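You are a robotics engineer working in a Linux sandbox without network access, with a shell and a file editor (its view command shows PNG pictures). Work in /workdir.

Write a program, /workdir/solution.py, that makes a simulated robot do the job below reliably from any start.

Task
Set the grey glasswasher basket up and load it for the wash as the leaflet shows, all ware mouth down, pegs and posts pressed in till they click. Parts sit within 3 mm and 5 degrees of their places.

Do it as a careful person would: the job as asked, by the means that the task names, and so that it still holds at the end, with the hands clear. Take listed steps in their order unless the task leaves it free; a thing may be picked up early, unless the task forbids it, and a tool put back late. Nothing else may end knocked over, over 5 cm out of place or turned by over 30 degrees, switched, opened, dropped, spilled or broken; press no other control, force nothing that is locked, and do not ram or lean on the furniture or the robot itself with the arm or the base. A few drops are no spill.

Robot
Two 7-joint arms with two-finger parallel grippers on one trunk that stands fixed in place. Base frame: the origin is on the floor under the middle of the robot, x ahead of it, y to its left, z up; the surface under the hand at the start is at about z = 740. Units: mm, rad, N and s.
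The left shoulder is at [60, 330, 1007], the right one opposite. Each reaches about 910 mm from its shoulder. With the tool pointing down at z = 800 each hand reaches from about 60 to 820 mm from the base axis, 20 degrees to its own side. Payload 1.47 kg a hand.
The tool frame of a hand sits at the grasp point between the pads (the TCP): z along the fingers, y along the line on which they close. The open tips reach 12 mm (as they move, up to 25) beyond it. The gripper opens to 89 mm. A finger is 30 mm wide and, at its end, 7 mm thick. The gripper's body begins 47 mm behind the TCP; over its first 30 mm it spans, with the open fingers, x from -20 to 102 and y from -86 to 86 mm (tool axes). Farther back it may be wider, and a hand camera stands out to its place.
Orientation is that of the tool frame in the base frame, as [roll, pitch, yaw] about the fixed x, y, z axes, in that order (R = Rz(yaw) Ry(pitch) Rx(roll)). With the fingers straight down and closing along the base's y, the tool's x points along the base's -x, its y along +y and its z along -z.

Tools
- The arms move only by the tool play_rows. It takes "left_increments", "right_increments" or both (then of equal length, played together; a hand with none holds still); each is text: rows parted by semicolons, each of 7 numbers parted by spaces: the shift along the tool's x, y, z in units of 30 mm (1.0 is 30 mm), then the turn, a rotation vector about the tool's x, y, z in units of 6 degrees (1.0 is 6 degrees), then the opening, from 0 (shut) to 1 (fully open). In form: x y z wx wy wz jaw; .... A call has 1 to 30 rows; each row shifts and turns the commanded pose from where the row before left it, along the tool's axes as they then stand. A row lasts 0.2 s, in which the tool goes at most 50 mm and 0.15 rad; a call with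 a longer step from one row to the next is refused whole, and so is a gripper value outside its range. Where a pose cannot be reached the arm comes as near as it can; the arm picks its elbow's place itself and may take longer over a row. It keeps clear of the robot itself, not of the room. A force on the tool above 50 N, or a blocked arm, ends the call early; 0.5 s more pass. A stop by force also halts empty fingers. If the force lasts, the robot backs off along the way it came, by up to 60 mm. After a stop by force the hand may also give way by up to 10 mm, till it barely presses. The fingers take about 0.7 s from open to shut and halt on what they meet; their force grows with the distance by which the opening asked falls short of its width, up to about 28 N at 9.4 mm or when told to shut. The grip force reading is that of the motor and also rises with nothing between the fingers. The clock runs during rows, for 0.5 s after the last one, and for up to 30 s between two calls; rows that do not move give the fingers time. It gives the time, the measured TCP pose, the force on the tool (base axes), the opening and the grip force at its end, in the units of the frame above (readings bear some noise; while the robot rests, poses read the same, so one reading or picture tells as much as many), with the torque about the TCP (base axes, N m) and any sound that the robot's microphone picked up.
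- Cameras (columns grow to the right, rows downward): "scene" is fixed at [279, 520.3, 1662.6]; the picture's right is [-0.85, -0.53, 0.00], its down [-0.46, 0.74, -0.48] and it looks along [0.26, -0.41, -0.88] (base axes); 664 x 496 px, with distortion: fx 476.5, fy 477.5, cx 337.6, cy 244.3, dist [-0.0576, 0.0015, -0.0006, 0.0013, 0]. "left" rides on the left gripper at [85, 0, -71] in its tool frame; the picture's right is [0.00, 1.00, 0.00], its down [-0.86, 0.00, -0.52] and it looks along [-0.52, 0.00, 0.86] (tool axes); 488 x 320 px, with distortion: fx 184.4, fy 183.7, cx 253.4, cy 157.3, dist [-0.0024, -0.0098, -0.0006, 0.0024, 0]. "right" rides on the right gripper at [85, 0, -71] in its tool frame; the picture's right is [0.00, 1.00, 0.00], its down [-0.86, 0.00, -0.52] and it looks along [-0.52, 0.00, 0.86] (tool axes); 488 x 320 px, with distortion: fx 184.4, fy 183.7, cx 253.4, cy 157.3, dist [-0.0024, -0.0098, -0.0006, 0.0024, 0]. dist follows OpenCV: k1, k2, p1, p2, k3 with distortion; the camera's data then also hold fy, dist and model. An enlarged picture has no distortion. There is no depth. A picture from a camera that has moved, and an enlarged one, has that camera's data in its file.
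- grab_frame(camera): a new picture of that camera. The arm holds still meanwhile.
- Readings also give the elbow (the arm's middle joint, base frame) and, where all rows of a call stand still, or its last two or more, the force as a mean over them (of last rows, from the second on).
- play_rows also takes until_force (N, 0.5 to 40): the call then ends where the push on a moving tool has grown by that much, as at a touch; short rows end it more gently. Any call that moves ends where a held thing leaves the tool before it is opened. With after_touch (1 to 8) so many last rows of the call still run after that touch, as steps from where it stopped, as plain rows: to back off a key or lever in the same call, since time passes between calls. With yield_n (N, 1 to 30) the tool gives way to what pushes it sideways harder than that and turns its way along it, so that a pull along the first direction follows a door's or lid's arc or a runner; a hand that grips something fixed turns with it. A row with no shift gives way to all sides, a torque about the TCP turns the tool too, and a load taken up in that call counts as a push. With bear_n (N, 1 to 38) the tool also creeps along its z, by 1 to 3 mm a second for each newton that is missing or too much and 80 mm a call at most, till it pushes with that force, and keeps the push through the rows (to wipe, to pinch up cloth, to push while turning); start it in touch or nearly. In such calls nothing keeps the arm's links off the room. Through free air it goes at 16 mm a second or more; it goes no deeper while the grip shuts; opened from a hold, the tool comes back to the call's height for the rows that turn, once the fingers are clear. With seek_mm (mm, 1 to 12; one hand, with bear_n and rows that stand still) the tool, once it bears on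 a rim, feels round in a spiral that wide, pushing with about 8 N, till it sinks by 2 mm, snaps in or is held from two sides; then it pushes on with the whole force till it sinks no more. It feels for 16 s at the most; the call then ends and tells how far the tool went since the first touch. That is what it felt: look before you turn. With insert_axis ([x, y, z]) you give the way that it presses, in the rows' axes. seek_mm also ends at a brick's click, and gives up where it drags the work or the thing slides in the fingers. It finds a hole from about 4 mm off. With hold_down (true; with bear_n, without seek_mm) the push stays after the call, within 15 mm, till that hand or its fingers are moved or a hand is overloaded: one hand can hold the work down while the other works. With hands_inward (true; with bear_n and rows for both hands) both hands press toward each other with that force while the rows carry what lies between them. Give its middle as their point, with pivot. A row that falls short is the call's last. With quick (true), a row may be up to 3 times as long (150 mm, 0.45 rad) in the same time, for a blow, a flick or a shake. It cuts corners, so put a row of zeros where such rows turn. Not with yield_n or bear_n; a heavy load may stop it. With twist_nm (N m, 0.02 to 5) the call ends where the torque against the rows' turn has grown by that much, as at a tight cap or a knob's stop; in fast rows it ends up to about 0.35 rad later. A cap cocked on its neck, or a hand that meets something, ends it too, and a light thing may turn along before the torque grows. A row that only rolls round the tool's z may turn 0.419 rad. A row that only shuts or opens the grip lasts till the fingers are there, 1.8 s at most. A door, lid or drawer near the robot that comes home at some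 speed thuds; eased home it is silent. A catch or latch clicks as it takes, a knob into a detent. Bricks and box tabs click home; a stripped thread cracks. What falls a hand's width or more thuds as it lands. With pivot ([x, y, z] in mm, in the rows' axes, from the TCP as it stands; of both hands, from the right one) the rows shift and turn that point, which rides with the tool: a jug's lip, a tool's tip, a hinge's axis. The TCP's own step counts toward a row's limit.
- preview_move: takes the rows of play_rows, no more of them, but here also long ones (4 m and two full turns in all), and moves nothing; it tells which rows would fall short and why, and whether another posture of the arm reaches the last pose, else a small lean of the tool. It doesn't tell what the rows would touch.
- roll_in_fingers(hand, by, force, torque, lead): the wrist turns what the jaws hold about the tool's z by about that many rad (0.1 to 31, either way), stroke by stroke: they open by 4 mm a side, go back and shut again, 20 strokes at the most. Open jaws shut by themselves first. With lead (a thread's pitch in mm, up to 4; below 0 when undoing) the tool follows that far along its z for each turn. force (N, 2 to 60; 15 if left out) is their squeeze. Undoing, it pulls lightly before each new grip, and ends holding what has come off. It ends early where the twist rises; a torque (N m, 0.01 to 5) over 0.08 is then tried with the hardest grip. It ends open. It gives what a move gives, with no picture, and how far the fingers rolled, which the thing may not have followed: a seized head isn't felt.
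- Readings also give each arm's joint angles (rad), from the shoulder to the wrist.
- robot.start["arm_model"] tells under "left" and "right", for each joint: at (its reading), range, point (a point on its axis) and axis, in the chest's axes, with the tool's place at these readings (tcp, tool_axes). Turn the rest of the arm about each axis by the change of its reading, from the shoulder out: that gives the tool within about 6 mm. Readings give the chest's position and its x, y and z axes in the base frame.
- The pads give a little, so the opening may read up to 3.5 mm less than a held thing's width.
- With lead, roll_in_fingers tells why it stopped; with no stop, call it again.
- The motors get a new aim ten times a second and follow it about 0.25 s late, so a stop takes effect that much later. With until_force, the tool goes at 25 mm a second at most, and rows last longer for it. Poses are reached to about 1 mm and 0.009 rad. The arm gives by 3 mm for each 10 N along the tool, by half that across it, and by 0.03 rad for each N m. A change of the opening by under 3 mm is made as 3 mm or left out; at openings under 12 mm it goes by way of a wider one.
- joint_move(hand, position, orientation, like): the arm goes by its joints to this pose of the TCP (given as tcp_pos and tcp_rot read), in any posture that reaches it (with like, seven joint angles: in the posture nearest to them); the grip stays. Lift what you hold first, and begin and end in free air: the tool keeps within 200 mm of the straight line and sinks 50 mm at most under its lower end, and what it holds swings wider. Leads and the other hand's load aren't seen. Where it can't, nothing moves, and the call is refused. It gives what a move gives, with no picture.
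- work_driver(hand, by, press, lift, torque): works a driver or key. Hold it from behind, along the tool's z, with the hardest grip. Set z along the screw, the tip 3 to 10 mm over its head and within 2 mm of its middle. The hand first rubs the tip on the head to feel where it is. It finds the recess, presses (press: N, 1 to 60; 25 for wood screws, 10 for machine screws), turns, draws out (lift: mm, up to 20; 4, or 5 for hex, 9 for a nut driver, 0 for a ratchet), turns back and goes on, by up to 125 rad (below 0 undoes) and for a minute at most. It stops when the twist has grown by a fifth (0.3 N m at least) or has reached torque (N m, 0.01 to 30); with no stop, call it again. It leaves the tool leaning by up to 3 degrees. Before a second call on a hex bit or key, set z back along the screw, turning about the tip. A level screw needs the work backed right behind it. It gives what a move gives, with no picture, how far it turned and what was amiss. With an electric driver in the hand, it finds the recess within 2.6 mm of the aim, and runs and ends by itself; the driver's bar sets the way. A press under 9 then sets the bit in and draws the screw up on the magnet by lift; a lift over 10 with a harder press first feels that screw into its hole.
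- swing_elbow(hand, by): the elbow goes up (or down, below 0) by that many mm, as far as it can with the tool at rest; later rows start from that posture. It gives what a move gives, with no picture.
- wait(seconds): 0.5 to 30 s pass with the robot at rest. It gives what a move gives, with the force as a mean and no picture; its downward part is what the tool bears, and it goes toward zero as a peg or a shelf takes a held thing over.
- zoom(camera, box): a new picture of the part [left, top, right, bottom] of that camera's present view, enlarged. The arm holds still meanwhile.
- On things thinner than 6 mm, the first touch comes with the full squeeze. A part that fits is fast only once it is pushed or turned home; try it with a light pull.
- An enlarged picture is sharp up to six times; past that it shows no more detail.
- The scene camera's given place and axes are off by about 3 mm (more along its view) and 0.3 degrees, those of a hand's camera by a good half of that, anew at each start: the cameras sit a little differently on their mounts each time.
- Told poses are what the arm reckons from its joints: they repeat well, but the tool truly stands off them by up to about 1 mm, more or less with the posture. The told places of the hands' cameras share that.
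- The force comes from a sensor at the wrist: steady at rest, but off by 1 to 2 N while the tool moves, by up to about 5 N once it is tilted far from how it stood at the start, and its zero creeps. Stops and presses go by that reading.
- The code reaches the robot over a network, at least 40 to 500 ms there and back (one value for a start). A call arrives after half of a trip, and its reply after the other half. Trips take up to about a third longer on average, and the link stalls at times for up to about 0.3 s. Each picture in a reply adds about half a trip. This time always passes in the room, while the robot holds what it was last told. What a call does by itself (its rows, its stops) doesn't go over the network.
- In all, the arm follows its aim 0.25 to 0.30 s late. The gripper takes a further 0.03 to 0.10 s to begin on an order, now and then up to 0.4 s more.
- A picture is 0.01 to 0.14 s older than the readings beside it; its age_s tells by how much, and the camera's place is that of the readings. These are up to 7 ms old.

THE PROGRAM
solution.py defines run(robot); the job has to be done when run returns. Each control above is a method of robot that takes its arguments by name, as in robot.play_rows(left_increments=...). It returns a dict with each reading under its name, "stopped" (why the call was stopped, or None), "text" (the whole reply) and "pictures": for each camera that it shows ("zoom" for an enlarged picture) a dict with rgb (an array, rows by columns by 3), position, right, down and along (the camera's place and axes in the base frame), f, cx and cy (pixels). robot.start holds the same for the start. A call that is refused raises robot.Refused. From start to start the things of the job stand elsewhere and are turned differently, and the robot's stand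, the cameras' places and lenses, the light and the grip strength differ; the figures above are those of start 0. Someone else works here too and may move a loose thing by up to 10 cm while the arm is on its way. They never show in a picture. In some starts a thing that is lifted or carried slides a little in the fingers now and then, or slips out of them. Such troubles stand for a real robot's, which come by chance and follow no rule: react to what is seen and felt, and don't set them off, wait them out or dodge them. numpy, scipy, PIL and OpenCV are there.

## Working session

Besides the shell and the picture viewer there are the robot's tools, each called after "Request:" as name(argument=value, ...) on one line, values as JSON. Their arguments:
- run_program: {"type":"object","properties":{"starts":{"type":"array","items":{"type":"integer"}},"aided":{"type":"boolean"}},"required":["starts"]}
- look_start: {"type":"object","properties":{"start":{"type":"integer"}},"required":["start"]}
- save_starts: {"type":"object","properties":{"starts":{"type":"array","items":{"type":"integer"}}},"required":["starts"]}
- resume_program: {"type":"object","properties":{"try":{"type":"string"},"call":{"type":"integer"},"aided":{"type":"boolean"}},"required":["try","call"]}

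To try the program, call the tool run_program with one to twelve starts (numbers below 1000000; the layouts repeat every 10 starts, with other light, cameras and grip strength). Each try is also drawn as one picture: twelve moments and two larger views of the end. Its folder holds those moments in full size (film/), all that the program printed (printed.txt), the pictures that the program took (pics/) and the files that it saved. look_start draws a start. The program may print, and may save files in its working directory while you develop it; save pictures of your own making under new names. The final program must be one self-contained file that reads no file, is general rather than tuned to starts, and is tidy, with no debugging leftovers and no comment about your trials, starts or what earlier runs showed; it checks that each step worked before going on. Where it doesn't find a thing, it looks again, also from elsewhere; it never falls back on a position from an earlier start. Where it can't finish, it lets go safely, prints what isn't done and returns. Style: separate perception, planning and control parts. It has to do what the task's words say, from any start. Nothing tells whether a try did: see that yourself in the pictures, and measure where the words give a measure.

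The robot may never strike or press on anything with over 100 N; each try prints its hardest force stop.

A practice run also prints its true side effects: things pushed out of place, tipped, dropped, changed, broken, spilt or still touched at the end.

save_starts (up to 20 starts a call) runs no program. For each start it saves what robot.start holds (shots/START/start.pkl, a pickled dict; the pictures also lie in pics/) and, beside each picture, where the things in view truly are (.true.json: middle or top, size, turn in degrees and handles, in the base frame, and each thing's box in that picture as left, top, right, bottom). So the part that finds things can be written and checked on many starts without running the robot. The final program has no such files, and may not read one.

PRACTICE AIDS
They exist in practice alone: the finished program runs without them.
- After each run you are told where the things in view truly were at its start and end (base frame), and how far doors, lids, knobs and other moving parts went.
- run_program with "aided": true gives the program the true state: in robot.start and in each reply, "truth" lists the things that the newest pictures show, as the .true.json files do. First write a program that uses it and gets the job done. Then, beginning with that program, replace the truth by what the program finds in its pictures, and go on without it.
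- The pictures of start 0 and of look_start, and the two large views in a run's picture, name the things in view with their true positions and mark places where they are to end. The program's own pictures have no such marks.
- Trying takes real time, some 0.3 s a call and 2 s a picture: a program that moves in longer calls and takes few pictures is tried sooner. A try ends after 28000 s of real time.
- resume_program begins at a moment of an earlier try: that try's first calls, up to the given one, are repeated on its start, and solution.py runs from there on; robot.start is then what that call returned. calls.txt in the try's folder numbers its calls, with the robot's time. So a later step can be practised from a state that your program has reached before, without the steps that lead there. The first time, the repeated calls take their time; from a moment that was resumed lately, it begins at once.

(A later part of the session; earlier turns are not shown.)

```bash
cd /workdir && ls && wc -l src/*.py dev/*.py && cat dev/build.sh dev/show.sh dev/dbg.py
```

```text
dev
pics
runs
shots
solution.py
src
start0
tmp
   187 src/10_geometry.py
   205 src/20_things.py
   521 src/30_perception.py
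   104 src/40_kinematics.py
   465 src/50_planning.py
   218 src/60_control.py
   386 src/65_skills.py
   135 src/70_job.py
   110 dev/dbg.py
    13 dev/e1.py
    13 dev/e2.py
    44 dev/e3.py
    43 dev/e4.py
    24 dev/e5.py
    19 dev/e6.py
     7 dev/ed.py
    38 dev/exlib.py
    52 dev/fitdev.py
    23 dev/kin0.py
    38 dev/kinlib.py
     2 dev/lim.py
    30 dev/meas.py
    30 dev/off.py
    39 dev/replay.py
     5 dev/x1.py
  2751 total
#!/bin/bash
cd /workdir; cat src/*.py "$@" > solution.py; python -m pyflakes solution.py 2>/dev/null; python -c "import solution"
#!/bin/bash
# show.sh run from-pattern lines
cut -c1-${W:-200} /workdir/runs/$1/printed.txt | grep -v "register\|support\|measure_mount\|-> \[\]" | sed 's/stopped in row \([0-9]*\) (\([a-z]*\) hand): the force on the tool changed by as much as was asked.*/touch row \1/; s/  */ /g' | awk -v p="$2" 'f||$0~p{f=1;print}' | head -${3:-60}

# ---- debug wrappers (development only) ----
import time as _t, pickle as _pk, os as _os, traceback as _tb
np.set_printoptions(precision=2,suppress=True,linewidth=200)
_S={'t':0,'n':0,'pic':0,'depth':0,'calls':0}
def _log(*a): print('[%5.0f #%d]'%(_S['t'],_S['calls']),' '*_S['depth'],*a,flush=True)
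def _d(t):
    if t is None: return 'None'
    if isinstance(t,Thing): return '<%s %s ax%s yaw%.1f s%.2f>'%(t.kind.name,t.pose[:3,3].round(1),t.axis.round(3),np.degrees(yaw_of(t.pose)),t.score)
    if isinstance(t,Grasp): return '<G p%s z%s w%.1f/%.1f c%.2f>'%(t.tool[:3,3].round(1),t.tool[:3,2].round(2),t.width,t.opening,t.cost)
    if isinstance(t,np.ndarray) and t.shape==(4,4): return '<T %s z%s x%s>'%(t[:3,3].round(1),t[:3,2].round(2),t[:3,0].round(2))
    if isinstance(t,View): return 'v%d'%t.n
    if isinstance(t,(list,tuple)): return '['+' '.join(_d(x) for x in t[:12])+']'
    if isinstance(t,Arm): return t.side
    if isinstance(t,Place): return t.name
    if isinstance(t,Kind): return t.name
    if isinstance(t,(float,np.floating)): return '%.2f'%t
    if isinstance(t,(bool,int,np.bool_)): return str(t)
    if isinstance(t,np.ndarray) and t.size<8: return str(t)
    return '.'
_call=Rig.call
def _c(self,control,**k):
    r=_call(self,control,**k); _S['calls']+=1; _S['t']=self.readings['time']
    if _S.get('trace'): a=_S['trace']; _log('   . F',a.reading('force'),'z %.1f'%a.pose[2,3],'xy',a.pose[:2,3].round(1),'lead',(a.aim-a.pose)[:3,3].round(1))
    odd=[l for l in r['text'].split('\n') if not l.startswith(('left_','right_','time','chest')) and 'joints allow' not in l and l.strip()]
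    if odd and control not in('zoom','grab_frame'): _log('  ~',control,' | '.join(odd)[:230])
    return r
Rig.call=_c
_look=Arm.look
def _l(self,*a,**k):
    v=_look(self,*a,**k); _S['pic']+=1; v.n=_S['pic']; _os.makedirs('v',exist_ok=True)
    d=dict(v.__dict__); d['rgb']=np.clip(v.rgb,0,255).astype(np.uint8); d['blockers']=[(s.pose,s.half,s.round) for s in v.blockers]; d['tool']=self.pose; d['opening']=self.opening
    _pk.dump(d,open('v/%d.pkl'%v.n,'wb')); return v
Arm.look=_l
def _plain(x):
    if isinstance(x,Thing): return ('T',x.kind.name,x.pose,x.score)
    if isinstance(x,View): return ('V',x.n,x.eye)
    if isinstance(x,Solid): return ('S',x.pose,x.half,x.round)
    if isinstance(x,Kind): return ('K',x.name)
    if isinstance(x,Grasp): return ('G',x.tool,x.width,x.cost,x.play)
    if isinstance(x,Chain): return ('C','left' if x.shoulder[1]>0 else 'right')
    if isinstance(x,Place): return ('P',x.name)
    if isinstance(x,Scene): return ('Sc',_plain(x.basket),_plain(x.holder),_plain(x.fixtures),_plain(x.loose),[_plain(p.thing) for p in x.places])
    if isinstance(x,(list,tuple)): return [_plain(y) for y in x]
    if isinstance(x,(np.ndarray,float,int,np.floating,bool,np.bool_)) or x is None: return x
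    return None
_REC=[]
def _wrap(owner,name,pre=False,post=True,inner=False,extra=None):
    f=owner[name] if isinstance(owner,dict) else getattr(owner,name)
    def g(*a,**k):
        if inner and _S.get('in'): return f(*a,**k)
        args=a if isinstance(owner,dict) or owner is Arm else a[1:]
        if pre: _log('>',name,*[_d(x) for x in args]); _S['depth']+=1
        t0=_t.time(); pa=_plain(a) if inner else None
        if inner: _S['in']=True
        try: r=f(*a,**k)
        finally:
            if pre: _S['depth']-=1
            if inner: _S['in']=False
        tag=''
        if inner: _REC.append((name,pa if name not in('register','support','measure_mount') else None,{q:_plain(w) for q,w in k.items()},_plain(r))); tag='r%d'%(len(_REC)-1)
        if post: _log(name,tag,*([] if pre else [x for x in map(_d,args) if x!='.' and '. .' not in x and not x.startswith('<') and len(x)<40 and not x[1:2].isdigit()]),'->',_d(r),extra(*a) if extra else '','(%.0fs)'%(_t.time()-t0) if _t.time()-t0>1.5 else '')
        return r
    if isinstance(owner,dict): owner[name]=g
    else: setattr(owner,name,g)
for _n in 'fit find_round find_dividers find_in_hand measure_mount register holder_under support plan_pick plan_place plan_handover plan_lay_down'.split(): _wrap(globals(),_n,inner=True)
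for _n in 'find_leaflet find_canisters'.split(): _wrap(globals(),_n,inner=True)
for _n in 'survey inspect look_round find_basket check_basket'.split(): _wrap(Scout,_n,pre=True,post=False)
for _n in 'pick hand_over lay_down seat press_home'.split(): _wrap(Handler,_n,pre=True,post=False)
_wrap(Handler,'take',extra=lambda s,arm,*a:'w=%.1f F=%s'%(arm.opening,arm.reading('force')))
_wrap(Handler,'measure',extra=lambda s,place,*a:'ERR %s %.1fmm %.1fdeg s%.2f clicks %d'%((place.thing.pose-place.pose)[:3,3],place.error[0],place.error[1]/DEG,place.thing.score,s.rig.clicks))
_press=Arm.press
def _p(self,*a):
    _S['trace']=self; r=_press(self,*a); _S['trace']=None; return r
Arm.press=_p
_wrap(Arm,'press')
_wrap(Arm,'feel',extra=lambda arm,way,force,*a:'of %.1f f%s F=%s q=%s'%(np.linalg.norm(way),force,arm.reading('force'),arm.reading('joint angles')))
_wrap(Arm,'change_posture')
_KINDS={k.name:k for k in [BASKET,HOLDER,LONG_DIVIDER,CROSS_DIVIDER,POST]+PEGS+WARE}
def _un(x):
    if isinstance(x,list): return [_un(y) for y in x]
    if isinstance(x,tuple):
        if x[0]=='T': return Thing(_KINDS[x[1]],x[2],x[3])
        if x[0]=='S': return Solid(*x[1:])
    return x
_STATES={}
_adv=Job.advance
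def _a(self,place):
    _STATES[_S['calls']]=(_plain(self.scene),[(a.aim,a.jaw,_plain(a.held),a.gains,list(a.mount_errors)) for a in self.rig.arms],dict((k,v) for k,v in self.rig.readings.items() if k not in('pictures','truth')))
    _pk.dump(_STATES,open('states.pkl','wb'))
    if _S['t']>3200: raise SystemError('too long')
    return _adv(self,place)
Job.advance=_a
def _resume(robot,run_name,call):
    root='/workdir/runs/%s/'%run_name; now=robot.start
    robot.start=_pk.load(open(root+'start.pkl','rb')); _pk.dump(robot.start,open('start.pkl','wb'))
    job=Job(robot); sc,arms,readings=_pk.load(open(root+'states.pkl','rb'))[call]
    job.rig.readings.update(readings); job.rig.readings.update(now); _S['calls']=call
    s=job.scene; s.basket,s.holder,s.fixtures,s.loose=map(_un,sc[1:5])
    for p,t in zip(s.places,sc[5]): p.thing=_un(t)
    s.fixtures=[f for f in s.fixtures if not f.round]
    for a,(aim,jaw,held,gains,me) in zip(job.rig.arms,arms): a.aim,a.jaw,a.held,a.gains,a.mount_errors=aim,jaw,_un(held),gains,me
    job.rig.call('wait',seconds=0.5); globals().get('AFTER',lambda j:(j.work(),j.finish()))(job)
_run=run
def run(robot):
    t0=_t.time()
    _pk.dump(robot.start,open('start.pkl','wb'))
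    try: _resume(robot,*RESUME) if 'RESUME' in globals() else _run(robot)
    except Exception: _tb.print_exc(file=__import__('sys').stdout)
    _pk.dump((_REC,{k:v for k,v in robot.start.items() if k!='pictures'}),open('rec.pkl','wb')); print('real %.0f s'%(_t.time()-t0))
```

```bash
cd /workdir && cat src/10_geometry.py src/20_things.py
```

```text
"""Set the glasswasher basket up and load it as its leaflet shows.

The file has five parts: geometry, the things of the job, perception, planning
and control, followed by the job itself. Units are mm, N and rad; a pose is a
4 x 4 matrix in the robot's base frame unless its name says otherwise.
"""
import copy
import itertools
from dataclasses import dataclass, field, replace
from functools import cached_property, lru_cache

import cv2
import numpy as np
from scipy import ndimage
from scipy.spatial.transform import Rotation

# =============================================================================
# Geometry
# =============================================================================

X, Y, Z = np.eye(3)
DEG = np.pi / 180


def unit(vector):
    vector = np.asarray(vector, float)
    return vector / np.maximum(np.linalg.norm(vector, axis=-1, keepdims=True), 1e-12)


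def turn(rotvec):
    """Rotation matrix of a rotation vector."""
    return cv2.Rodrigues(np.asarray(rotvec, float))[0]


def rotvec_of(matrix):
    return Rotation.from_matrix(matrix).as_rotvec()


def angle_between(a, b):
    return float(np.arccos(np.clip(unit(a) @ unit(b), -1, 1)))


def make_pose(origin=(0, 0, 0), axes=np.eye(3)):
    pose = np.eye(4)
    pose[:3, :3], pose[:3, 3] = axes, origin
    return pose


def axes_along(z_axis, x_hint=X):
    """Right-handed axes with the given z, and x as near to the hint as may be."""
    z = unit(z_axis)
    x = x_hint - z * (z @ x_hint)
    if np.linalg.norm(x) < 1e-3:
        x = np.cross(z, np.roll(x_hint, 1))
    x = unit(x)
    return np.column_stack([x, np.cross(z, x), z])


def pointing_down(yaw, tilt=0.0):
    """Tool axes with the camera towards `yaw`; a positive tilt lifts the camera."""
    return turn(Z * yaw) @ turn(X * np.pi) @ turn(Y * tilt)


def shifted(pose, offset):
    return make_pose(pose[:3, 3] + offset, pose[:3, :3])


def inverse(pose):
    return make_pose(-pose[:3, :3].T @ pose[:3, 3], pose[:3, :3].T)


def carry(pose, points):
    return np.asarray(points, float) @ pose[:3, :3].T + pose[:3, 3]


def yaw_of(pose):
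    return float(np.arctan2(pose[1, 0], pose[0, 0]))


def pose_gap(a, b):
    """Distance and angle between two poses."""
    return (float(np.linalg.norm(a[:3, 3] - b[:3, 3])),
            float(np.linalg.norm(rotvec_of(a[:3, :3].T @ b[:3, :3]))))


def circle(radius, count, z=0.0):
    angles = np.arange(count) * 2 * np.pi / count
    return np.column_stack([radius * np.cos(angles), radius * np.sin(angles), np.full(count, z)])


def lattice(*axes):
    """All combinations of the given coordinates, one to a row."""
    return np.stack(np.meshgrid(*axes, indexing="ij"), -1).reshape(-1, len(axes)).astype(float)


@dataclass
class Solid:
    """A box, or a cylinder about its own z, given by its middle and half sizes."""
    pose: np.ndarray
    half: np.ndarray
    round: bool = False

    @staticmethod
    def box(xs, ys, zs):
        limits = np.array([xs, ys, zs], float)
        return Solid(make_pose(limits.mean(1)), np.ptp(limits, axis=1) / 2)

    @staticmethod
    def rod(x, y, zs, radius):
        half = np.array([radius, radius, abs(zs[1] - zs[0]) / 2])
        return Solid(make_pose((x, y, np.mean(zs))), half, True)

    @cached_property
    def extent(self):
        return float(np.linalg.norm(self.half))

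    @property
    def top(self):
        return self.corners()[:, 2].max()

    def at(self, pose):
        return Solid(pose @ self.pose, self.half, self.round)

    def grown(self, margin):
        return Solid(self.pose, self.half + margin, self.round)

    def local(self, points):
        """The points in the solid's own frame, one to a column."""
        return self.pose[:3, :3].T @ (np.reshape(points, (-1, 3)) - self.pose[:3, 3]).T

    def corners(self):
        return carry(self.pose, lattice(*[(-h, h) for h in self.half]))

    def skin(self, spacing):
        """Points spread over the faces of the bounding box."""
        points = lattice(*[np.linspace(-h, h, int(np.ceil(2 * h / spacing)) + 1) for h in self.half])
        return carry(self.pose, points[(np.abs(points) > self.half - 1e-6).any(1)])

    def distance(self, points):
        """Signed distance of points from the surface."""
        local = np.abs(self.local(points))
        if self.round:
            local = np.stack([np.sqrt(local[0] ** 2 + local[1] ** 2), local[2]])
        over = local - self.half[-len(local):, None]
        signed = np.sqrt((np.maximum(over, 0) ** 2).sum(0)) + np.minimum(over.max(0), 0)
        return signed.reshape(np.shape(points)[:-1])

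    def hides(self, eye, points, margin=0.0):
        """Whether the lines from the eye to the points pass through the solid."""
        start = self.local(eye)
        way = self.local(points) - start + 1e-9
        half = self.half[:, None] + margin
        a, b = (-half - start) / way, (half - start) / way
        enter, leave = np.maximum(np.minimum(a, b).max(0), 0), np.minimum(np.maximum(a, b).min(0), 0.995)
        if self.round:
            square = (way[:2] ** 2).sum(0)
            nearest = -(way[:2] * start[:2]).sum(0) / square
            root = np.sqrt(np.maximum(nearest ** 2 - ((start[:2] ** 2).sum() - half[0] ** 2) / square, 0))
            enter, leave = np.maximum(enter, nearest - root), np.minimum(leave, nearest + root)
        return (enter < leave).reshape(np.shape(points)[:-1])


def bounding_ball(points):
    columns = np.ascontiguousarray(np.reshape(points, (-1, 3)).T)
    middle = (columns.min(1) + columns.max(1)) / 2
    return middle, np.sqrt(((columns - middle[:, None]) ** 2).sum(0).max())


def near_line(solids, start, end, distance):
    """The solids that may come within the distance of a straight line."""
    if not solids:
        return []
    offsets = np.array([solid.pose[:3, 3] for solid in solids]) - start
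    way = end - start
    shares = np.clip(offsets @ way / (way @ way + 1e-9), 0, 1)
    gaps = np.linalg.norm(offsets - shares[:, None] * way, axis=1)
    return [solid for solid, gap in zip(solids, gaps) if gap < solid.extent + distance]


def clearance(points, solids):
    """Distance of each point from the nearest of the solids."""
    result = np.full(points.shape[:-1], 1e3)
    for solid in solids:
        result = np.minimum(result, solid.distance(points))
    return result


# =============================================================================
# The things of the job and the gripper
# =============================================================================

@dataclass(eq=False)
class Kind:
    """The shape of a thing in its own frame, whose z points up once it is in place."""
    name: str
    colour: str
    solids: list
    pieces: list = field(default_factory=list)  # convex corner sets that make the silhouette
    marks: tuple = None                         # points on flat edges, and their outward directions
    profile: np.ndarray = None                  # z and radius of a round body, from the foot up
    stem: tuple = None                          # length and radius of the spigot under it

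    @property
    def radius(self):
        return self.profile[:, 1].max()

    @property
    def height(self):
        return self.profile[-1, 0]

    def radius_at(self, z):
        return np.interp(z, *self.profile.T)


@dataclass(eq=False)
class Thing:
    kind: Kind
    pose: np.ndarray
    score: float = 0.0

    @property
    def axis(self):
        return self.pose[:3, 2]

    @property
    def middle(self):
        return carry(self.pose, self.kind.solids[0].pose[:3, 3])

    @property
    def solids(self):
        return [solid.at(self.pose) for solid in self.kind.solids]

    @property
    def corners(self):
        return np.vstack([solid.corners() for solid in self.solids])

    def skin(self, spacing):
        return np.vstack([solid.skin(spacing) for solid in self.solids])

    def at(self, frame):
        return Thing(self.kind, frame @ self.pose, self.score)


def solids_of(things):
    return [solid for thing in things for solid in thing.solids]


def revolved(profile):
    return np.vstack([circle(radius, 40, z) for z, radius in profile])


def spigot_part(name, colour, profile, length, radius):
    """A peg or post; its origin is the middle of the shoulder."""
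    stem = [(-length, radius - 1.5), (1.5 - length, radius), (0, radius)]
    solids = [Solid.rod(0, 0, (0, profile[-1][0]), profile[0][1]), Solid.rod(0, 0, (-length, 0), radius)]
    return Kind(name, colour, solids, [revolved(profile), revolved(stem)],
                profile=np.array(profile, float), stem=(length, radius))


def ware(name, colour, height):
    """A tumbler, mouth down; its origin is the middle of the mouth."""
    profile = [(0, 29), (height - 5, 23.4), (height, 21.6)]
    levels = np.linspace(0, height, 4)
    solids = [Solid.rod(0, 0, levels[[k, k + 1]], np.interp(levels[k], *np.transpose(profile))) for k in (1, 0, 2)]
    return Kind(name, colour, solids, [revolved(profile)], profile=np.array(profile, float))


def divider(name, colour, length):
    """A divider along its x; its origin is the middle of the upper edge."""
    plate = Solid.box((-length / 2, length / 2), (-1.5, 1.5), (-DIVIDER_HEIGHT, 0))
    return Kind(name, colour, [plate], [plate.corners()])


def ring_marks(x, y, z, radius, outward=1):
    directions = circle(1, 32)
    return directions * radius + (x, y, z), directions * outward


def line_marks(start, end, outward, spacing=4.0):
    count = int(np.linalg.norm(np.subtract(end, start)) / spacing)
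    return np.linspace(start, end, count), np.tile(np.array(outward, float), (count, 1))


def joined(marks):
    return tuple(np.vstack(column) for column in zip(*marks))


TABLE_GUESS = 740.0
SAFE_HEIGHT = 135.0     # over the table: clear of all that stands on it but the leaflet
CARRYING_HEIGHT = 104.0
TRAY_HEIGHT = 4.0
DIVIDER_HEIGHT = 46.0
BASKET_HEIGHT = 50.0
BASKET_DEPTH = 42.0
POST_SOCKETS = [(115.0, 121.0), (115.0, -121.0), (-115.0, 121.0), (-115.0, -121.0)]
PEG_SOCKETS = [(70.0, 123.6), (0.0, 123.6), (-70.0, 123.6)]


def basket_kind():
    """The basket; its origin is the middle of the rim, the peg sockets lie towards +y."""
    depth = (-BASKET_HEIGHT, 0)
    solids = [Solid.box((-110, 110), (-116, 116), (-BASKET_HEIGHT, -BASKET_DEPTH))]
    marks = []
    for side in (-1, 1):
        solids += [Solid.box((side * 105, side * 110), (-116, 116), depth),
                   Solid.box((-110, 110), (side * 111, side * 116), depth)]
        for offset, outward in ((0, -side), (5.1, side)):
            x, y = side * (105 + offset), side * (111 + offset)
            marks += [line_marks((x, -102, 0), (x, 102, 0), outward * X),
                      line_marks((-96, y, 0), (96, y, 0), outward * Y)]
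    for sockets, outer, bore, chamfer in ((POST_SOCKETS, 11.9, 6.2, 2.0), (PEG_SOCKETS, 8.3, 4.2, 1.5)):
        for x, y in sockets:
            solids.append(Solid.rod(x, y, depth, outer))
            marks += [ring_marks(x, y, 0, outer), ring_marks(x, y, -chamfer, bore, -1)]
    return Kind("basket", "light", solids, marks=joined(marks))


FLOOR_GIVE = 1.5        # fingertips may come this much nearer to a floor than to anything else
HOLDER_HEIGHT = 8.0
HOLDER_POST_CUPS = [(-57.3, y) for y in (-87.0, -29.0, 29.0, 87.0)]
HOLDER_PEG_CUPS = [(-115.5, y) for y in (-58.0, 0.0, 58.0)]


def holder_kind():
    """The board the parts come on; its origin lies on the plate under the nearest divider."""
    solids = [Solid.box((-138, 168), (-112, 112), (-HOLDER_HEIGHT, -FLOOR_GIVE))]
    solids += [Solid.box((x - 6, x + 6), (y - 8, y + 8), (0, 13)) for x in (0, 50, 100, 150) for y in (-79, 79)]
    marks = []
    for cups, outer, bore, top in ((HOLDER_POST_CUPS, 10.8, 6.8, 15.5), (HOLDER_PEG_CUPS, 7.9, 4.8, 12.5)):
        for x, y in cups:
            solids.append(Solid.rod(x, y, (0, top), outer))
            marks += [ring_marks(x, y, top, outer), ring_marks(x, y, top - 1, bore, -1)]
    return Kind("holder", "light", solids, marks=joined(marks))


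BASKET = basket_kind()
HOLDER = holder_kind()
LONG_DIVIDER = divider("long divider", "blue", 221)
CROSS_DIVIDER = divider("cross divider", "yellow", 209)
DIVIDERS = [LONG_DIVIDER, CROSS_DIVIDER]
PEGS = [spigot_part(f"{colour} peg", colour, [(0, 9), (17.5, 9), (22, 5.5)], 12, 3.85)
        for colour in ("red", "green", "orange")]
POST = spigot_part("post", "dark", [(0, 11), (51, 11), (56, 7.7)], 14, 5.85)
WARE = [ware("red beaker", "red", 76), ware("green glass", "green", 80), ware("amber glass", "orange", 74)]

LEAFLET_LEAN = 18 * DEG
CANISTER_HEIGHT = 108.0

PAD_HALF_WIDTH = 16.0
FULL_OPENING = 88.9
APPROACH = 55.0
CAMERA_PLACE = np.array([85.0, 0.0, -71.0])
CAMERA_AXIS = np.array([-0.518, 0.0, 0.855])


def tip_reach(opening):
    """How far the fingertips stand beyond the TCP; they swing on links 55 mm long."""
    return np.sqrt(55.0 ** 2 - (opening / 2 - 9) ** 2) - 29.9


def finger_solids(opening):
    """Pad, rib and knuckle of both fingers, in the tool frame."""
    tip, face = tip_reach(opening), opening / 2
    sizes = ((PAD_HALF_WIDTH, 6.5, 42, 0), (8.5, 13, 42, 6), (14.5, 17, 54, 40))
    return [Solid.box((-half, half), (side * face, side * (face + thick)), (tip - back, tip - front))
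            for half, thick, back, front in sizes for side in (-1, 1)]


def body_solids(opening):
    """Finger links, housing, camera and wrist, in the tool frame."""
    tip, face = tip_reach(opening), opening / 2
    links = [Solid.box((-14.5, 14.5), (side * (face + 8), side * (face + reach)), (tip - back, tip - front))
             for reach, back, front in ((30, 66, 48), (42, 100, 58)) for side in (-1, 1)]
    return links + [Solid.box((-32, 32), (-54, 54), (-150, -47)), Solid.box((-58, -30), (-22, 22), (-122, -82)),
                    Solid.box((30, 88), (-8, 8), (-130, -102)), Solid.box((-45, 45), (-45, 45), (-290, -150))]


CAMERA_SOLID = Solid.box((72, 109), (-16, 16), (-102, -65))


def open_fingers_kind():
    """The outline of the open fingers as their own camera sees it, laid into the planes of the pads."""
    edges = (((-10, 10.35), (12, 10.35), (0, 1)), ((-14.5, 6), (-14.5, -20), (-1, 0)),
             ((25.15, -4), (25.15, -15), (1, 0)), ((19.2, 5.4), (23.5, 0.4), (0.76, 0.65)))
    marks = [line_marks((*start, side * FULL_OPENING / 2), (*end, side * FULL_OPENING / 2), (*outward, 0), 0.7)
             for start, end, outward in edges for side in (-1, 1)]
    return Kind("fingers", "dark", [Solid.box((-1, 1), (-1, 1), (-1, 1))], marks=joined(marks))


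OPEN_FINGERS = Thing(open_fingers_kind(), make_pose(axes=turn(X * np.pi / 2)))
```

```bash
cd /workdir && cat src/40_kinematics.py && sed -n 1,250p src/50_planning.py
```

```text
# =============================================================================
# Planning: what the arms reach
# =============================================================================

class Chain:
    """The joints of one arm, from the model that the robot tells at the start."""

    WRIST_BACK = 247.0     # from the TCP back to the level of the sixth joint
    WRIST_ASIDE = 76.0     # from the tool's axis to the sixth joint
    LONGEST = 628.0        # from the shoulder to the sixth joint, a little short of stretched
    JOINT_STIFFNESS = np.array([1500, 1500, 1000, 1000, 1000, 800, 800])    # N m to a rad
    TOOL_GIVE = np.array([0.15, 0.15, 0.3])                                 # mm to a N, along the tool's axes

    def __init__(self, start, side):
        model = start["arm_model"][side]
        chest = make_pose(start["chest position"], np.transpose(start["chest axes"]))
        self.zero = np.array(model["at"])
        self.low, self.high = np.transpose(model["range"])
        self.points = carry(chest, model["point"])
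        self.axes = unit(np.array(model["axis"]) @ chest[:3, :3].T)
        self.tool = chest @ make_pose(model["tcp"], Rotation.from_matrix(np.transpose(model["tool_axes"])).as_matrix())
        self.shoulder = self.points[0]
        self.base_sense = np.sign(self.axes[0, 2])

    def forward(self, joints):
        """The tool's pose and the Jacobian, whose shifts count in units of 300 mm."""
        pose, points, axes = np.eye(4), [], []
        for point, axis, angle in zip(self.points, self.axes, joints - self.zero):
            points.append(carry(pose, point))
            axes.append(pose[:3, :3] @ axis)
            spin = turn(axis * angle)
            pose = pose @ make_pose(point - spin @ point, spin)
        pose = pose @ self.tool
        return pose, np.vstack([np.cross(axes, pose[:3, 3] - points).T / 300, np.transpose(axes)])

    def approach(self, joints, goal, rounds, level_elbow=False):
        """Joint angles nearer to the goal, with no regard to the last joint's range."""
        for _ in range(rounds):
            pose, jacobian = self.forward(joints)
            error = np.r_[(goal[:3, 3] - pose[:3, 3]) / 300, rotvec_of(goal[:3, :3] @ pose[:3, :3].T)]
            if level_elbow:
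                jacobian, error = np.vstack([jacobian, np.eye(7)[2]]), np.r_[error, -joints[2]]
            if np.abs(error).max() < 5e-4:
                return joints, True
            step = jacobian.T @ np.linalg.solve(jacobian @ jacobian.T + 2e-4 * np.eye(len(error)), error)
            joints = joints + step * min(1, 0.5 / np.abs(step).max())
            joints[:6] = np.clip(joints[:6], self.low[:6] + 0.03, self.high[:6] - 0.03)
        return joints, False

    def posture(self, goal):
        """Elbow-up joint angles for a tool pose, or None if it is out of easy reach."""
        if self.slack(goal) < 0:
            return None
        wrist = goal[:3, 3] - self.WRIST_BACK * goal[:3, 2] - self.shoulder
        joints = np.array([self.base_sense * np.arctan2(wrist[1], wrist[0]), 0.3, 0, 1.6, 0, 1.2, 0])
        start = self.forward(joints)[0]
        for pose in blend(start, goal, 0.5, 300):
            joints, _ = self.approach(joints, pose, 2, True)
        joints, reached = self.approach(joints, goal, 15, True)
        joints[6] = (joints[6] + np.pi) % (2 * np.pi) - np.pi
        easy = abs(joints[6]) < self.high[6] - 0.35 and joints[5] > 0.2 and joints[3] < 2.65 and abs(joints[4]) < 2.2
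        return joints if reached and easy else None

    def slack(self, tools):
        """Roughly by how much the arm could still stretch at these tool poses."""
        along = tools[..., :3, 2]
        way = self.shoulder - (tools[..., :3, 3] - self.WRIST_BACK * along)
        across = way - along * (way * along).sum(-1, keepdims=True)
        return self.LONGEST - np.linalg.norm(way - self.WRIST_ASIDE * unit(across), axis=-1)

    def give(self, joints, force):
        """The shift and the turn by which the tool gives way to a force."""
        pose, jacobian = self.forward(joints)
        motion = jacobian @ (0.3 * force @ jacobian[:3] / self.JOINT_STIFFNESS)
        return 300 * motion[:3] + pose[:3, :3] @ (self.TOOL_GIVE * (force @ pose[:3, :3])), motion[3:]

    def winding(self, joints, start, goal):
        """The extra roll (none or a full turn) that keeps the last joint in range on the way."""
        for pose in blend(start, goal, 0.3, 100):
            joints, _ = self.approach(joints, pose, 3)
        pose, jacobian = self.forward(joints)
        return -2 * np.pi * np.round(joints[6] / (2 * np.pi)) * np.sign(jacobian[3:, 6] @ pose[:3, 2])


def swing_and_roll(start, goal):
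    """Split the turn between two poses into a swing of the tool's z and a roll about it."""
    swing = unit(np.cross(start[:3, 2], goal[:3, 2])) * angle_between(start[:3, 2], goal[:3, 2])
    rest = (turn(swing) @ start[:3, :3]).T @ goal[:3, :3]
    return swing, np.arctan2(rest[1, 0], rest[0, 0])


def blend(start, goal, angle_step, step, extra_roll=0.0, eased=False):
    """Poses from the start (left out) to the goal, no farther apart than the steps."""
    swing, roll = swing_and_roll(start, goal)
    roll += extra_roll
    way = goal[:3, 3] - start[:3, 3]
    length = max(np.linalg.norm(way) / step, np.hypot(np.linalg.norm(swing), roll) / angle_step, 1e-3)
    strides = np.ones(int(np.ceil(length)))
    if eased and length > 1:
        strides = np.r_[0.35, 0.7, np.ones(int(np.ceil(max(length - 2.1, 0)))), 0.7, 0.35]
    return [make_pose(start[:3, 3] + share * way, turn(share * swing) @ start[:3, :3] @ turn(share * roll * Z))
            for share in np.cumsum(strides) / strides.sum()]


# =============================================================================
# Planning: the scene, grasps, views and routes
# =============================================================================

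@dataclass(eq=False)
class Place:
    """Where the leaflet wants a thing."""
    name: str
    kind: Kind
    pose: np.ndarray        # in the basket's frame
    entry: float            # how far over its seat the thing is free of the basket
    thing: Thing = None     # what has been put there, in the basket's frame
    clicked: bool = False
    tries: int = 0

    @property
    def error(self):
        """By what distance and angle the thing is off."""
        target = Thing(self.kind, nearest_twin(Thing(self.kind, self.pose), self.thing.pose))
        return float(np.linalg.norm(target.middle - self.thing.middle)), pose_gap(target.pose, self.thing.pose)[1]


def leaflet_places():
    """The places in the order of the leaflet's steps."""
    places = [Place(f"{name} long divider", LONG_DIVIDER, make_pose((x, 0, 4), turn(Z * np.pi / 2)), 42)
              for name, x in (("far", 35), ("near", -35))]
    places += [Place(f"{name} cross divider", CROSS_DIVIDER, make_pose((0, y, 4)), 46)
               for name, y in (("left", 37), ("right", -37))]
    places += [Place(kind.name, kind, make_pose((x, y, 0)), 12) for kind, (x, y) in zip(PEGS, PEG_SOCKETS)]
    places += [Place(f"{name} {kind.name}", kind, make_pose((x, y, -BASKET_DEPTH)), 46)
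               for kind, x in zip(WARE, (70, 0, -70)) for name, y in (("right", -74), ("middle", 0), ("left", 74))]
    places += [Place(f"{'far' if x > 0 else 'near'} {'left' if y > 0 else 'right'} post", POST, make_pose((x, y, 0)), 14)
               for x, y in POST_SOCKETS]
    return places


class Scene:
    """What is known of the table and the things on it."""

    def __init__(self):
        self.basket = None
        self.holder = None
        self.fixtures = []      # solids of the leaflet and other bystanders
        self.loose = []
        self.places = leaflet_places()
        self.setbacks = []      # where a look or a grasp came to nothing: the spot, and the tool's pose if any

    @property
    def table(self):
        return self.basket.pose[2, 3] - BASKET_HEIGHT

    @property
    def placed(self):
        return [place.thing.at(self.basket.pose) for place in self.places if place.thing]

    @property
    def inside(self):
        """The space in and over the basket."""
        return Solid.box((-114, 114), (-120, 120), (-BASKET_HEIGHT, 60)).at(self.basket.pose)

    def seat(self, place):
        return self.basket.pose @ place.pose

    def missing(self, kind):
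        return sum(place.kind is kind and not place.thing for place in self.places)

    def next_place(self, kind):
        return next((place for place in self.places if place.kind is kind and not place.thing), None)

    def forget(self, things):
        self.loose = [thing for thing in self.loose if thing not in things]

    def promise(self, thing):
        """How well worth while it is to go for this thing."""
        return thing.score - 0.3 * sum(np.linalg.norm(spot - thing.middle) < 25 for spot, _ in self.setbacks)

    def variant(self, without=(), loaded=False):
        """The scene as it would be without some loose things, or with all the ware in the basket."""
        scene = copy.copy(self)
        scene.forget(without)
        scene.places = [replace(place, thing=Thing(place.kind, place.pose)) if loaded and place.kind in WARE else place
                        for place in self.places]
        return scene

    def span(self, xs, ys):
        """Ranges of x and y, given relative to the basket."""
        return np.add(xs, self.basket.pose[0, 3]), np.add(ys, self.basket.pose[1, 3])

    def solids(self, without=None):
        """Everything that a hand may run into, or that may hide something."""
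        if self.basket is None:
            return []
        things = [self.basket] + [self.holder] * (self.holder is not None)
        things += [thing for thing in self.loose if thing.score > SURE]
        things += [place.thing.at(self.basket.pose) for place in self.places if place.thing and place is not without]
        top = Solid.box((0, 1500), (-1500, 1500), (self.table - 60, self.table - FLOOR_GIVE))
        return [top] + self.fixtures + [solid for thing in things if thing is not without for solid in thing.solids]


def cheapest(options, extra_cost):
    """The least total cost among (cost, option) pairs, and its option; extra costs are never negative."""
    best = (np.inf, None)
    for cost, option in sorted(options, key=lambda pair: pair[0]):
        if cost >= best[0]:
            break
        cost += extra_cost(option)
        if cost < best[0]:
            best = (cost, option)
    return best


def shortfall(value, wanted, least):
    """No cost at the wanted value, a cost of one at the least that will do, and no way below it."""
    return np.inf if value < least else max(0.0, (wanted - value) / (wanted - least))


# --- Room for the hand -------------------------------------------------------

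@lru_cache(maxsize=None)
def finger_points(opening):
    return np.vstack([solid.skin(4.5) for solid in finger_solids(opening)])


@lru_cache(maxsize=None)
def body_points(opening):
    return np.vstack([solid.skin(16) for solid in body_solids(opening) + [CAMERA_SOLID]])


def least_gap(points, solids, enough):
    """The least distance of the points from the solids, as far as it is less than enough."""
    middle, radius = bounding_ball(points)
    for solid in near_line(solids, middle, middle, radius + enough):
        enough = min(enough, solid.distance(points).min())
    return enough


def room(tool, opening, solids, enough=20.0):
    """The gap that the hand leaves; its body counts as somewhat thicker than it is."""
    opening = round(opening)
    gap = least_gap(carry(tool, finger_points(opening)), solids, enough)
    return gap if gap < 0 else least_gap(carry(tool, body_points(opening)), solids, gap + 5) - 5


def backed(tool, distance):
    return shifted(tool, -distance * tool[:3, 2])


def reach_cost(chain, tool):
    cost = 0.6 * shortfall(chain.slack(tool), 15, 0)
    joints = chain.posture(tool) if np.isfinite(cost) else None
    if joints is None:
        return np.inf
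    return cost + 0.04 * joints[6] ** 2 + 0.05 * joints[4] ** 2 + max(0.0, 0.6 - joints[5])


def lean_cost(tool):
    """Prefers a hand that points down and closes level."""
    return 1.5 * np.arccos(np.clip(-tool[2, 2], -1, 1)) ** 2 + 6 * tool[2, 1] ** 2


# --- Grasps ------------------------------------------------------------------

@dataclass(eq=False)
class Grasp:
    tool: np.ndarray        # the tool's pose in the thing's frame
    width: float
    cost: float
    play: float = 12.0      # by how much the jaws open wider

    @property
    def opening(self):
        return min(self.width + self.play, FULL_OPENING)

    def spun(self, angle):
        return Grasp(make_pose(axes=turn(Z * angle)) @ self.tool, self.width, self.cost, self.play)


def top_grasps(kind):
    """Grasps from above, as fit for putting the thing in its place."""
    if kind.profile is None:
        half = kind.solids[0].half[0]
        return [Grasp(make_pose((along, 0, -depth), turn(X * lean * DEG) @ pointing_down(0, pitch * DEG))
                      @ make_pose((0, 0, -tip_reach(3))), 3.0,
                      (along / 70) ** 2 + (pitch / 30) ** 2 + abs(lean) / 2 + (20 - depth) / 20, 16.0)
                for along in np.linspace(20 - half, half - 20, 7) for pitch in (0, -12, 12, -24, 24)
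                for lean, depth in ((0, 20), (-3, 15), (3, 15), (-6, 12), (6, 12), (-10, 10), (10, 10))]
    grasps = []
    for cover, cost in {22: ((17, 0), (13, 0.4)), 56: ((28, 0), (20, 0.4))}.get(kind.height, ((24, 0), (17, 0.5))):
        width = 2 * kind.radius_at(kind.height - cover)
        for pitch in np.array([0, -12, 12, -24, 24, -36, 36]) * DEG:
            tool = make_pose(Z * (kind.height - cover), pointing_down(0, pitch))
            tool = tool @ make_pose((-8 * np.sin(pitch), 0, -tip_reach(width)))
            grasps += [Grasp(tool, width, cost + 2 * pitch ** 2 + extra, play) for play, extra in ((12, 0), (7, 0.5))]
    return grasps


def side_grasps(kind):
    """Grasps across a round thing that lies on its side, near its foot where that may be."""
    grasps = []
    for pitch, sense in itertools.product(np.arange(-60, 61, 15) * DEG, (1, -1)):
        axes = np.column_stack([sense * Z, sense * Y, -X]) @ turn(Y * pitch)
        for on_stem in ([False, True] if kind.stem and abs(pitch) < 20 * DEG else [False]):
            width = 2 * (kind.stem[1] if on_stem else kind.radius)
            pad = lattice(np.linspace(-14.5, 14.5, 30), [0], tip_reach(width) - np.arange(37)) @ axes.T
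            for depth in {3.5, kind.radius * 0.55, min(kind.radius - 3, 14)}:
                offset = -depth - pad[:, 0].min()
                touching = pad[np.abs(pad[:, 0] + offset) < 0.8, 2]
                foot = -kind.stem[0] + 1.5 if on_stem else 0
                if on_stem:
                    shifts = [-3.5 - pad[np.abs(pad[:, 0] + offset) < kind.radius, 2].max()]
                else:
                    shifts = np.r_[7, np.arange(14, kind.height + 15, 8)] - touching.max()
                for shift in shifts:
                    ends = np.clip([touching.min() + shift, touching.max() + shift], foot, kind.height - 4)
                    cost = 0.8 * shortfall(np.ptp(ends), min(kind.height / 3, 16), 5.5) + max(0, 6 - depth) / 5
                    cost += (0.02 * max(0, abs(ends.mean() - 0.4 * kind.height) - 12)) ** 2 + 0.15 * (sense < 0)
                    if np.isfinite(cost):
                        grasps += [Grasp(make_pose((offset, 0, shift), axes), width, cost + extra, play)
                                   for play, extra in ((13, 0), (6, 0.5))]
    return grasps


def end_grasps(kind):
    """Grasps of a peg or post by its two ends, which leave the hand free to lean."""
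    if not kind.stem:
        return []
    width = kind.height + kind.stem[0]
    return [Grasp(make_pose(Z * (kind.height - width / 2), np.column_stack([-sense * Y, sense * Z, -X]))
                  @ make_pose((aside, 0, 4.5 - tip_reach(width))), width, 0.8 + extra, play)
            for aside in (0, -10, 10) for sense in (1, -1) for play, extra in ((12, 0), (6, 0.5))]


def spins(kind, step=15):
    """The turns about its own z that leave a thing looking the same."""
    return np.arange(0, 360, 180 if kind.profile is None else step) * DEG


def nearest_twin(thing, pose):
    """Of the poses in which the thing looks the same, the one that is turned most like the given pose."""
    twins = [thing.pose @ make_pose(axes=turn(Z * spin)) for spin in spins(thing.kind)]
    twin = max(twins, key=lambda twin: np.trace(twin[:3, :3].T @ pose[:3, :3]))
    return twin if thing.kind.profile is None else twin @ make_pose(axes=turn(Z * swing_and_roll(twin, pose)[1]))


def grasp_cost(chain, tool, grasp, solids, way_in):
    """What it costs to bring the open hand in along the given way, and to close it."""
    gap = least_gap(carry(tool, finger_points(round(grasp.opening))), solids, 4)
    for pose, opening in [(tool, grasp.width)] + [(shifted(tool, share * way_in), grasp.opening)
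                                                  for share in (0, 0.2, 0.5, 1)]:
        if gap < 0.8:
```

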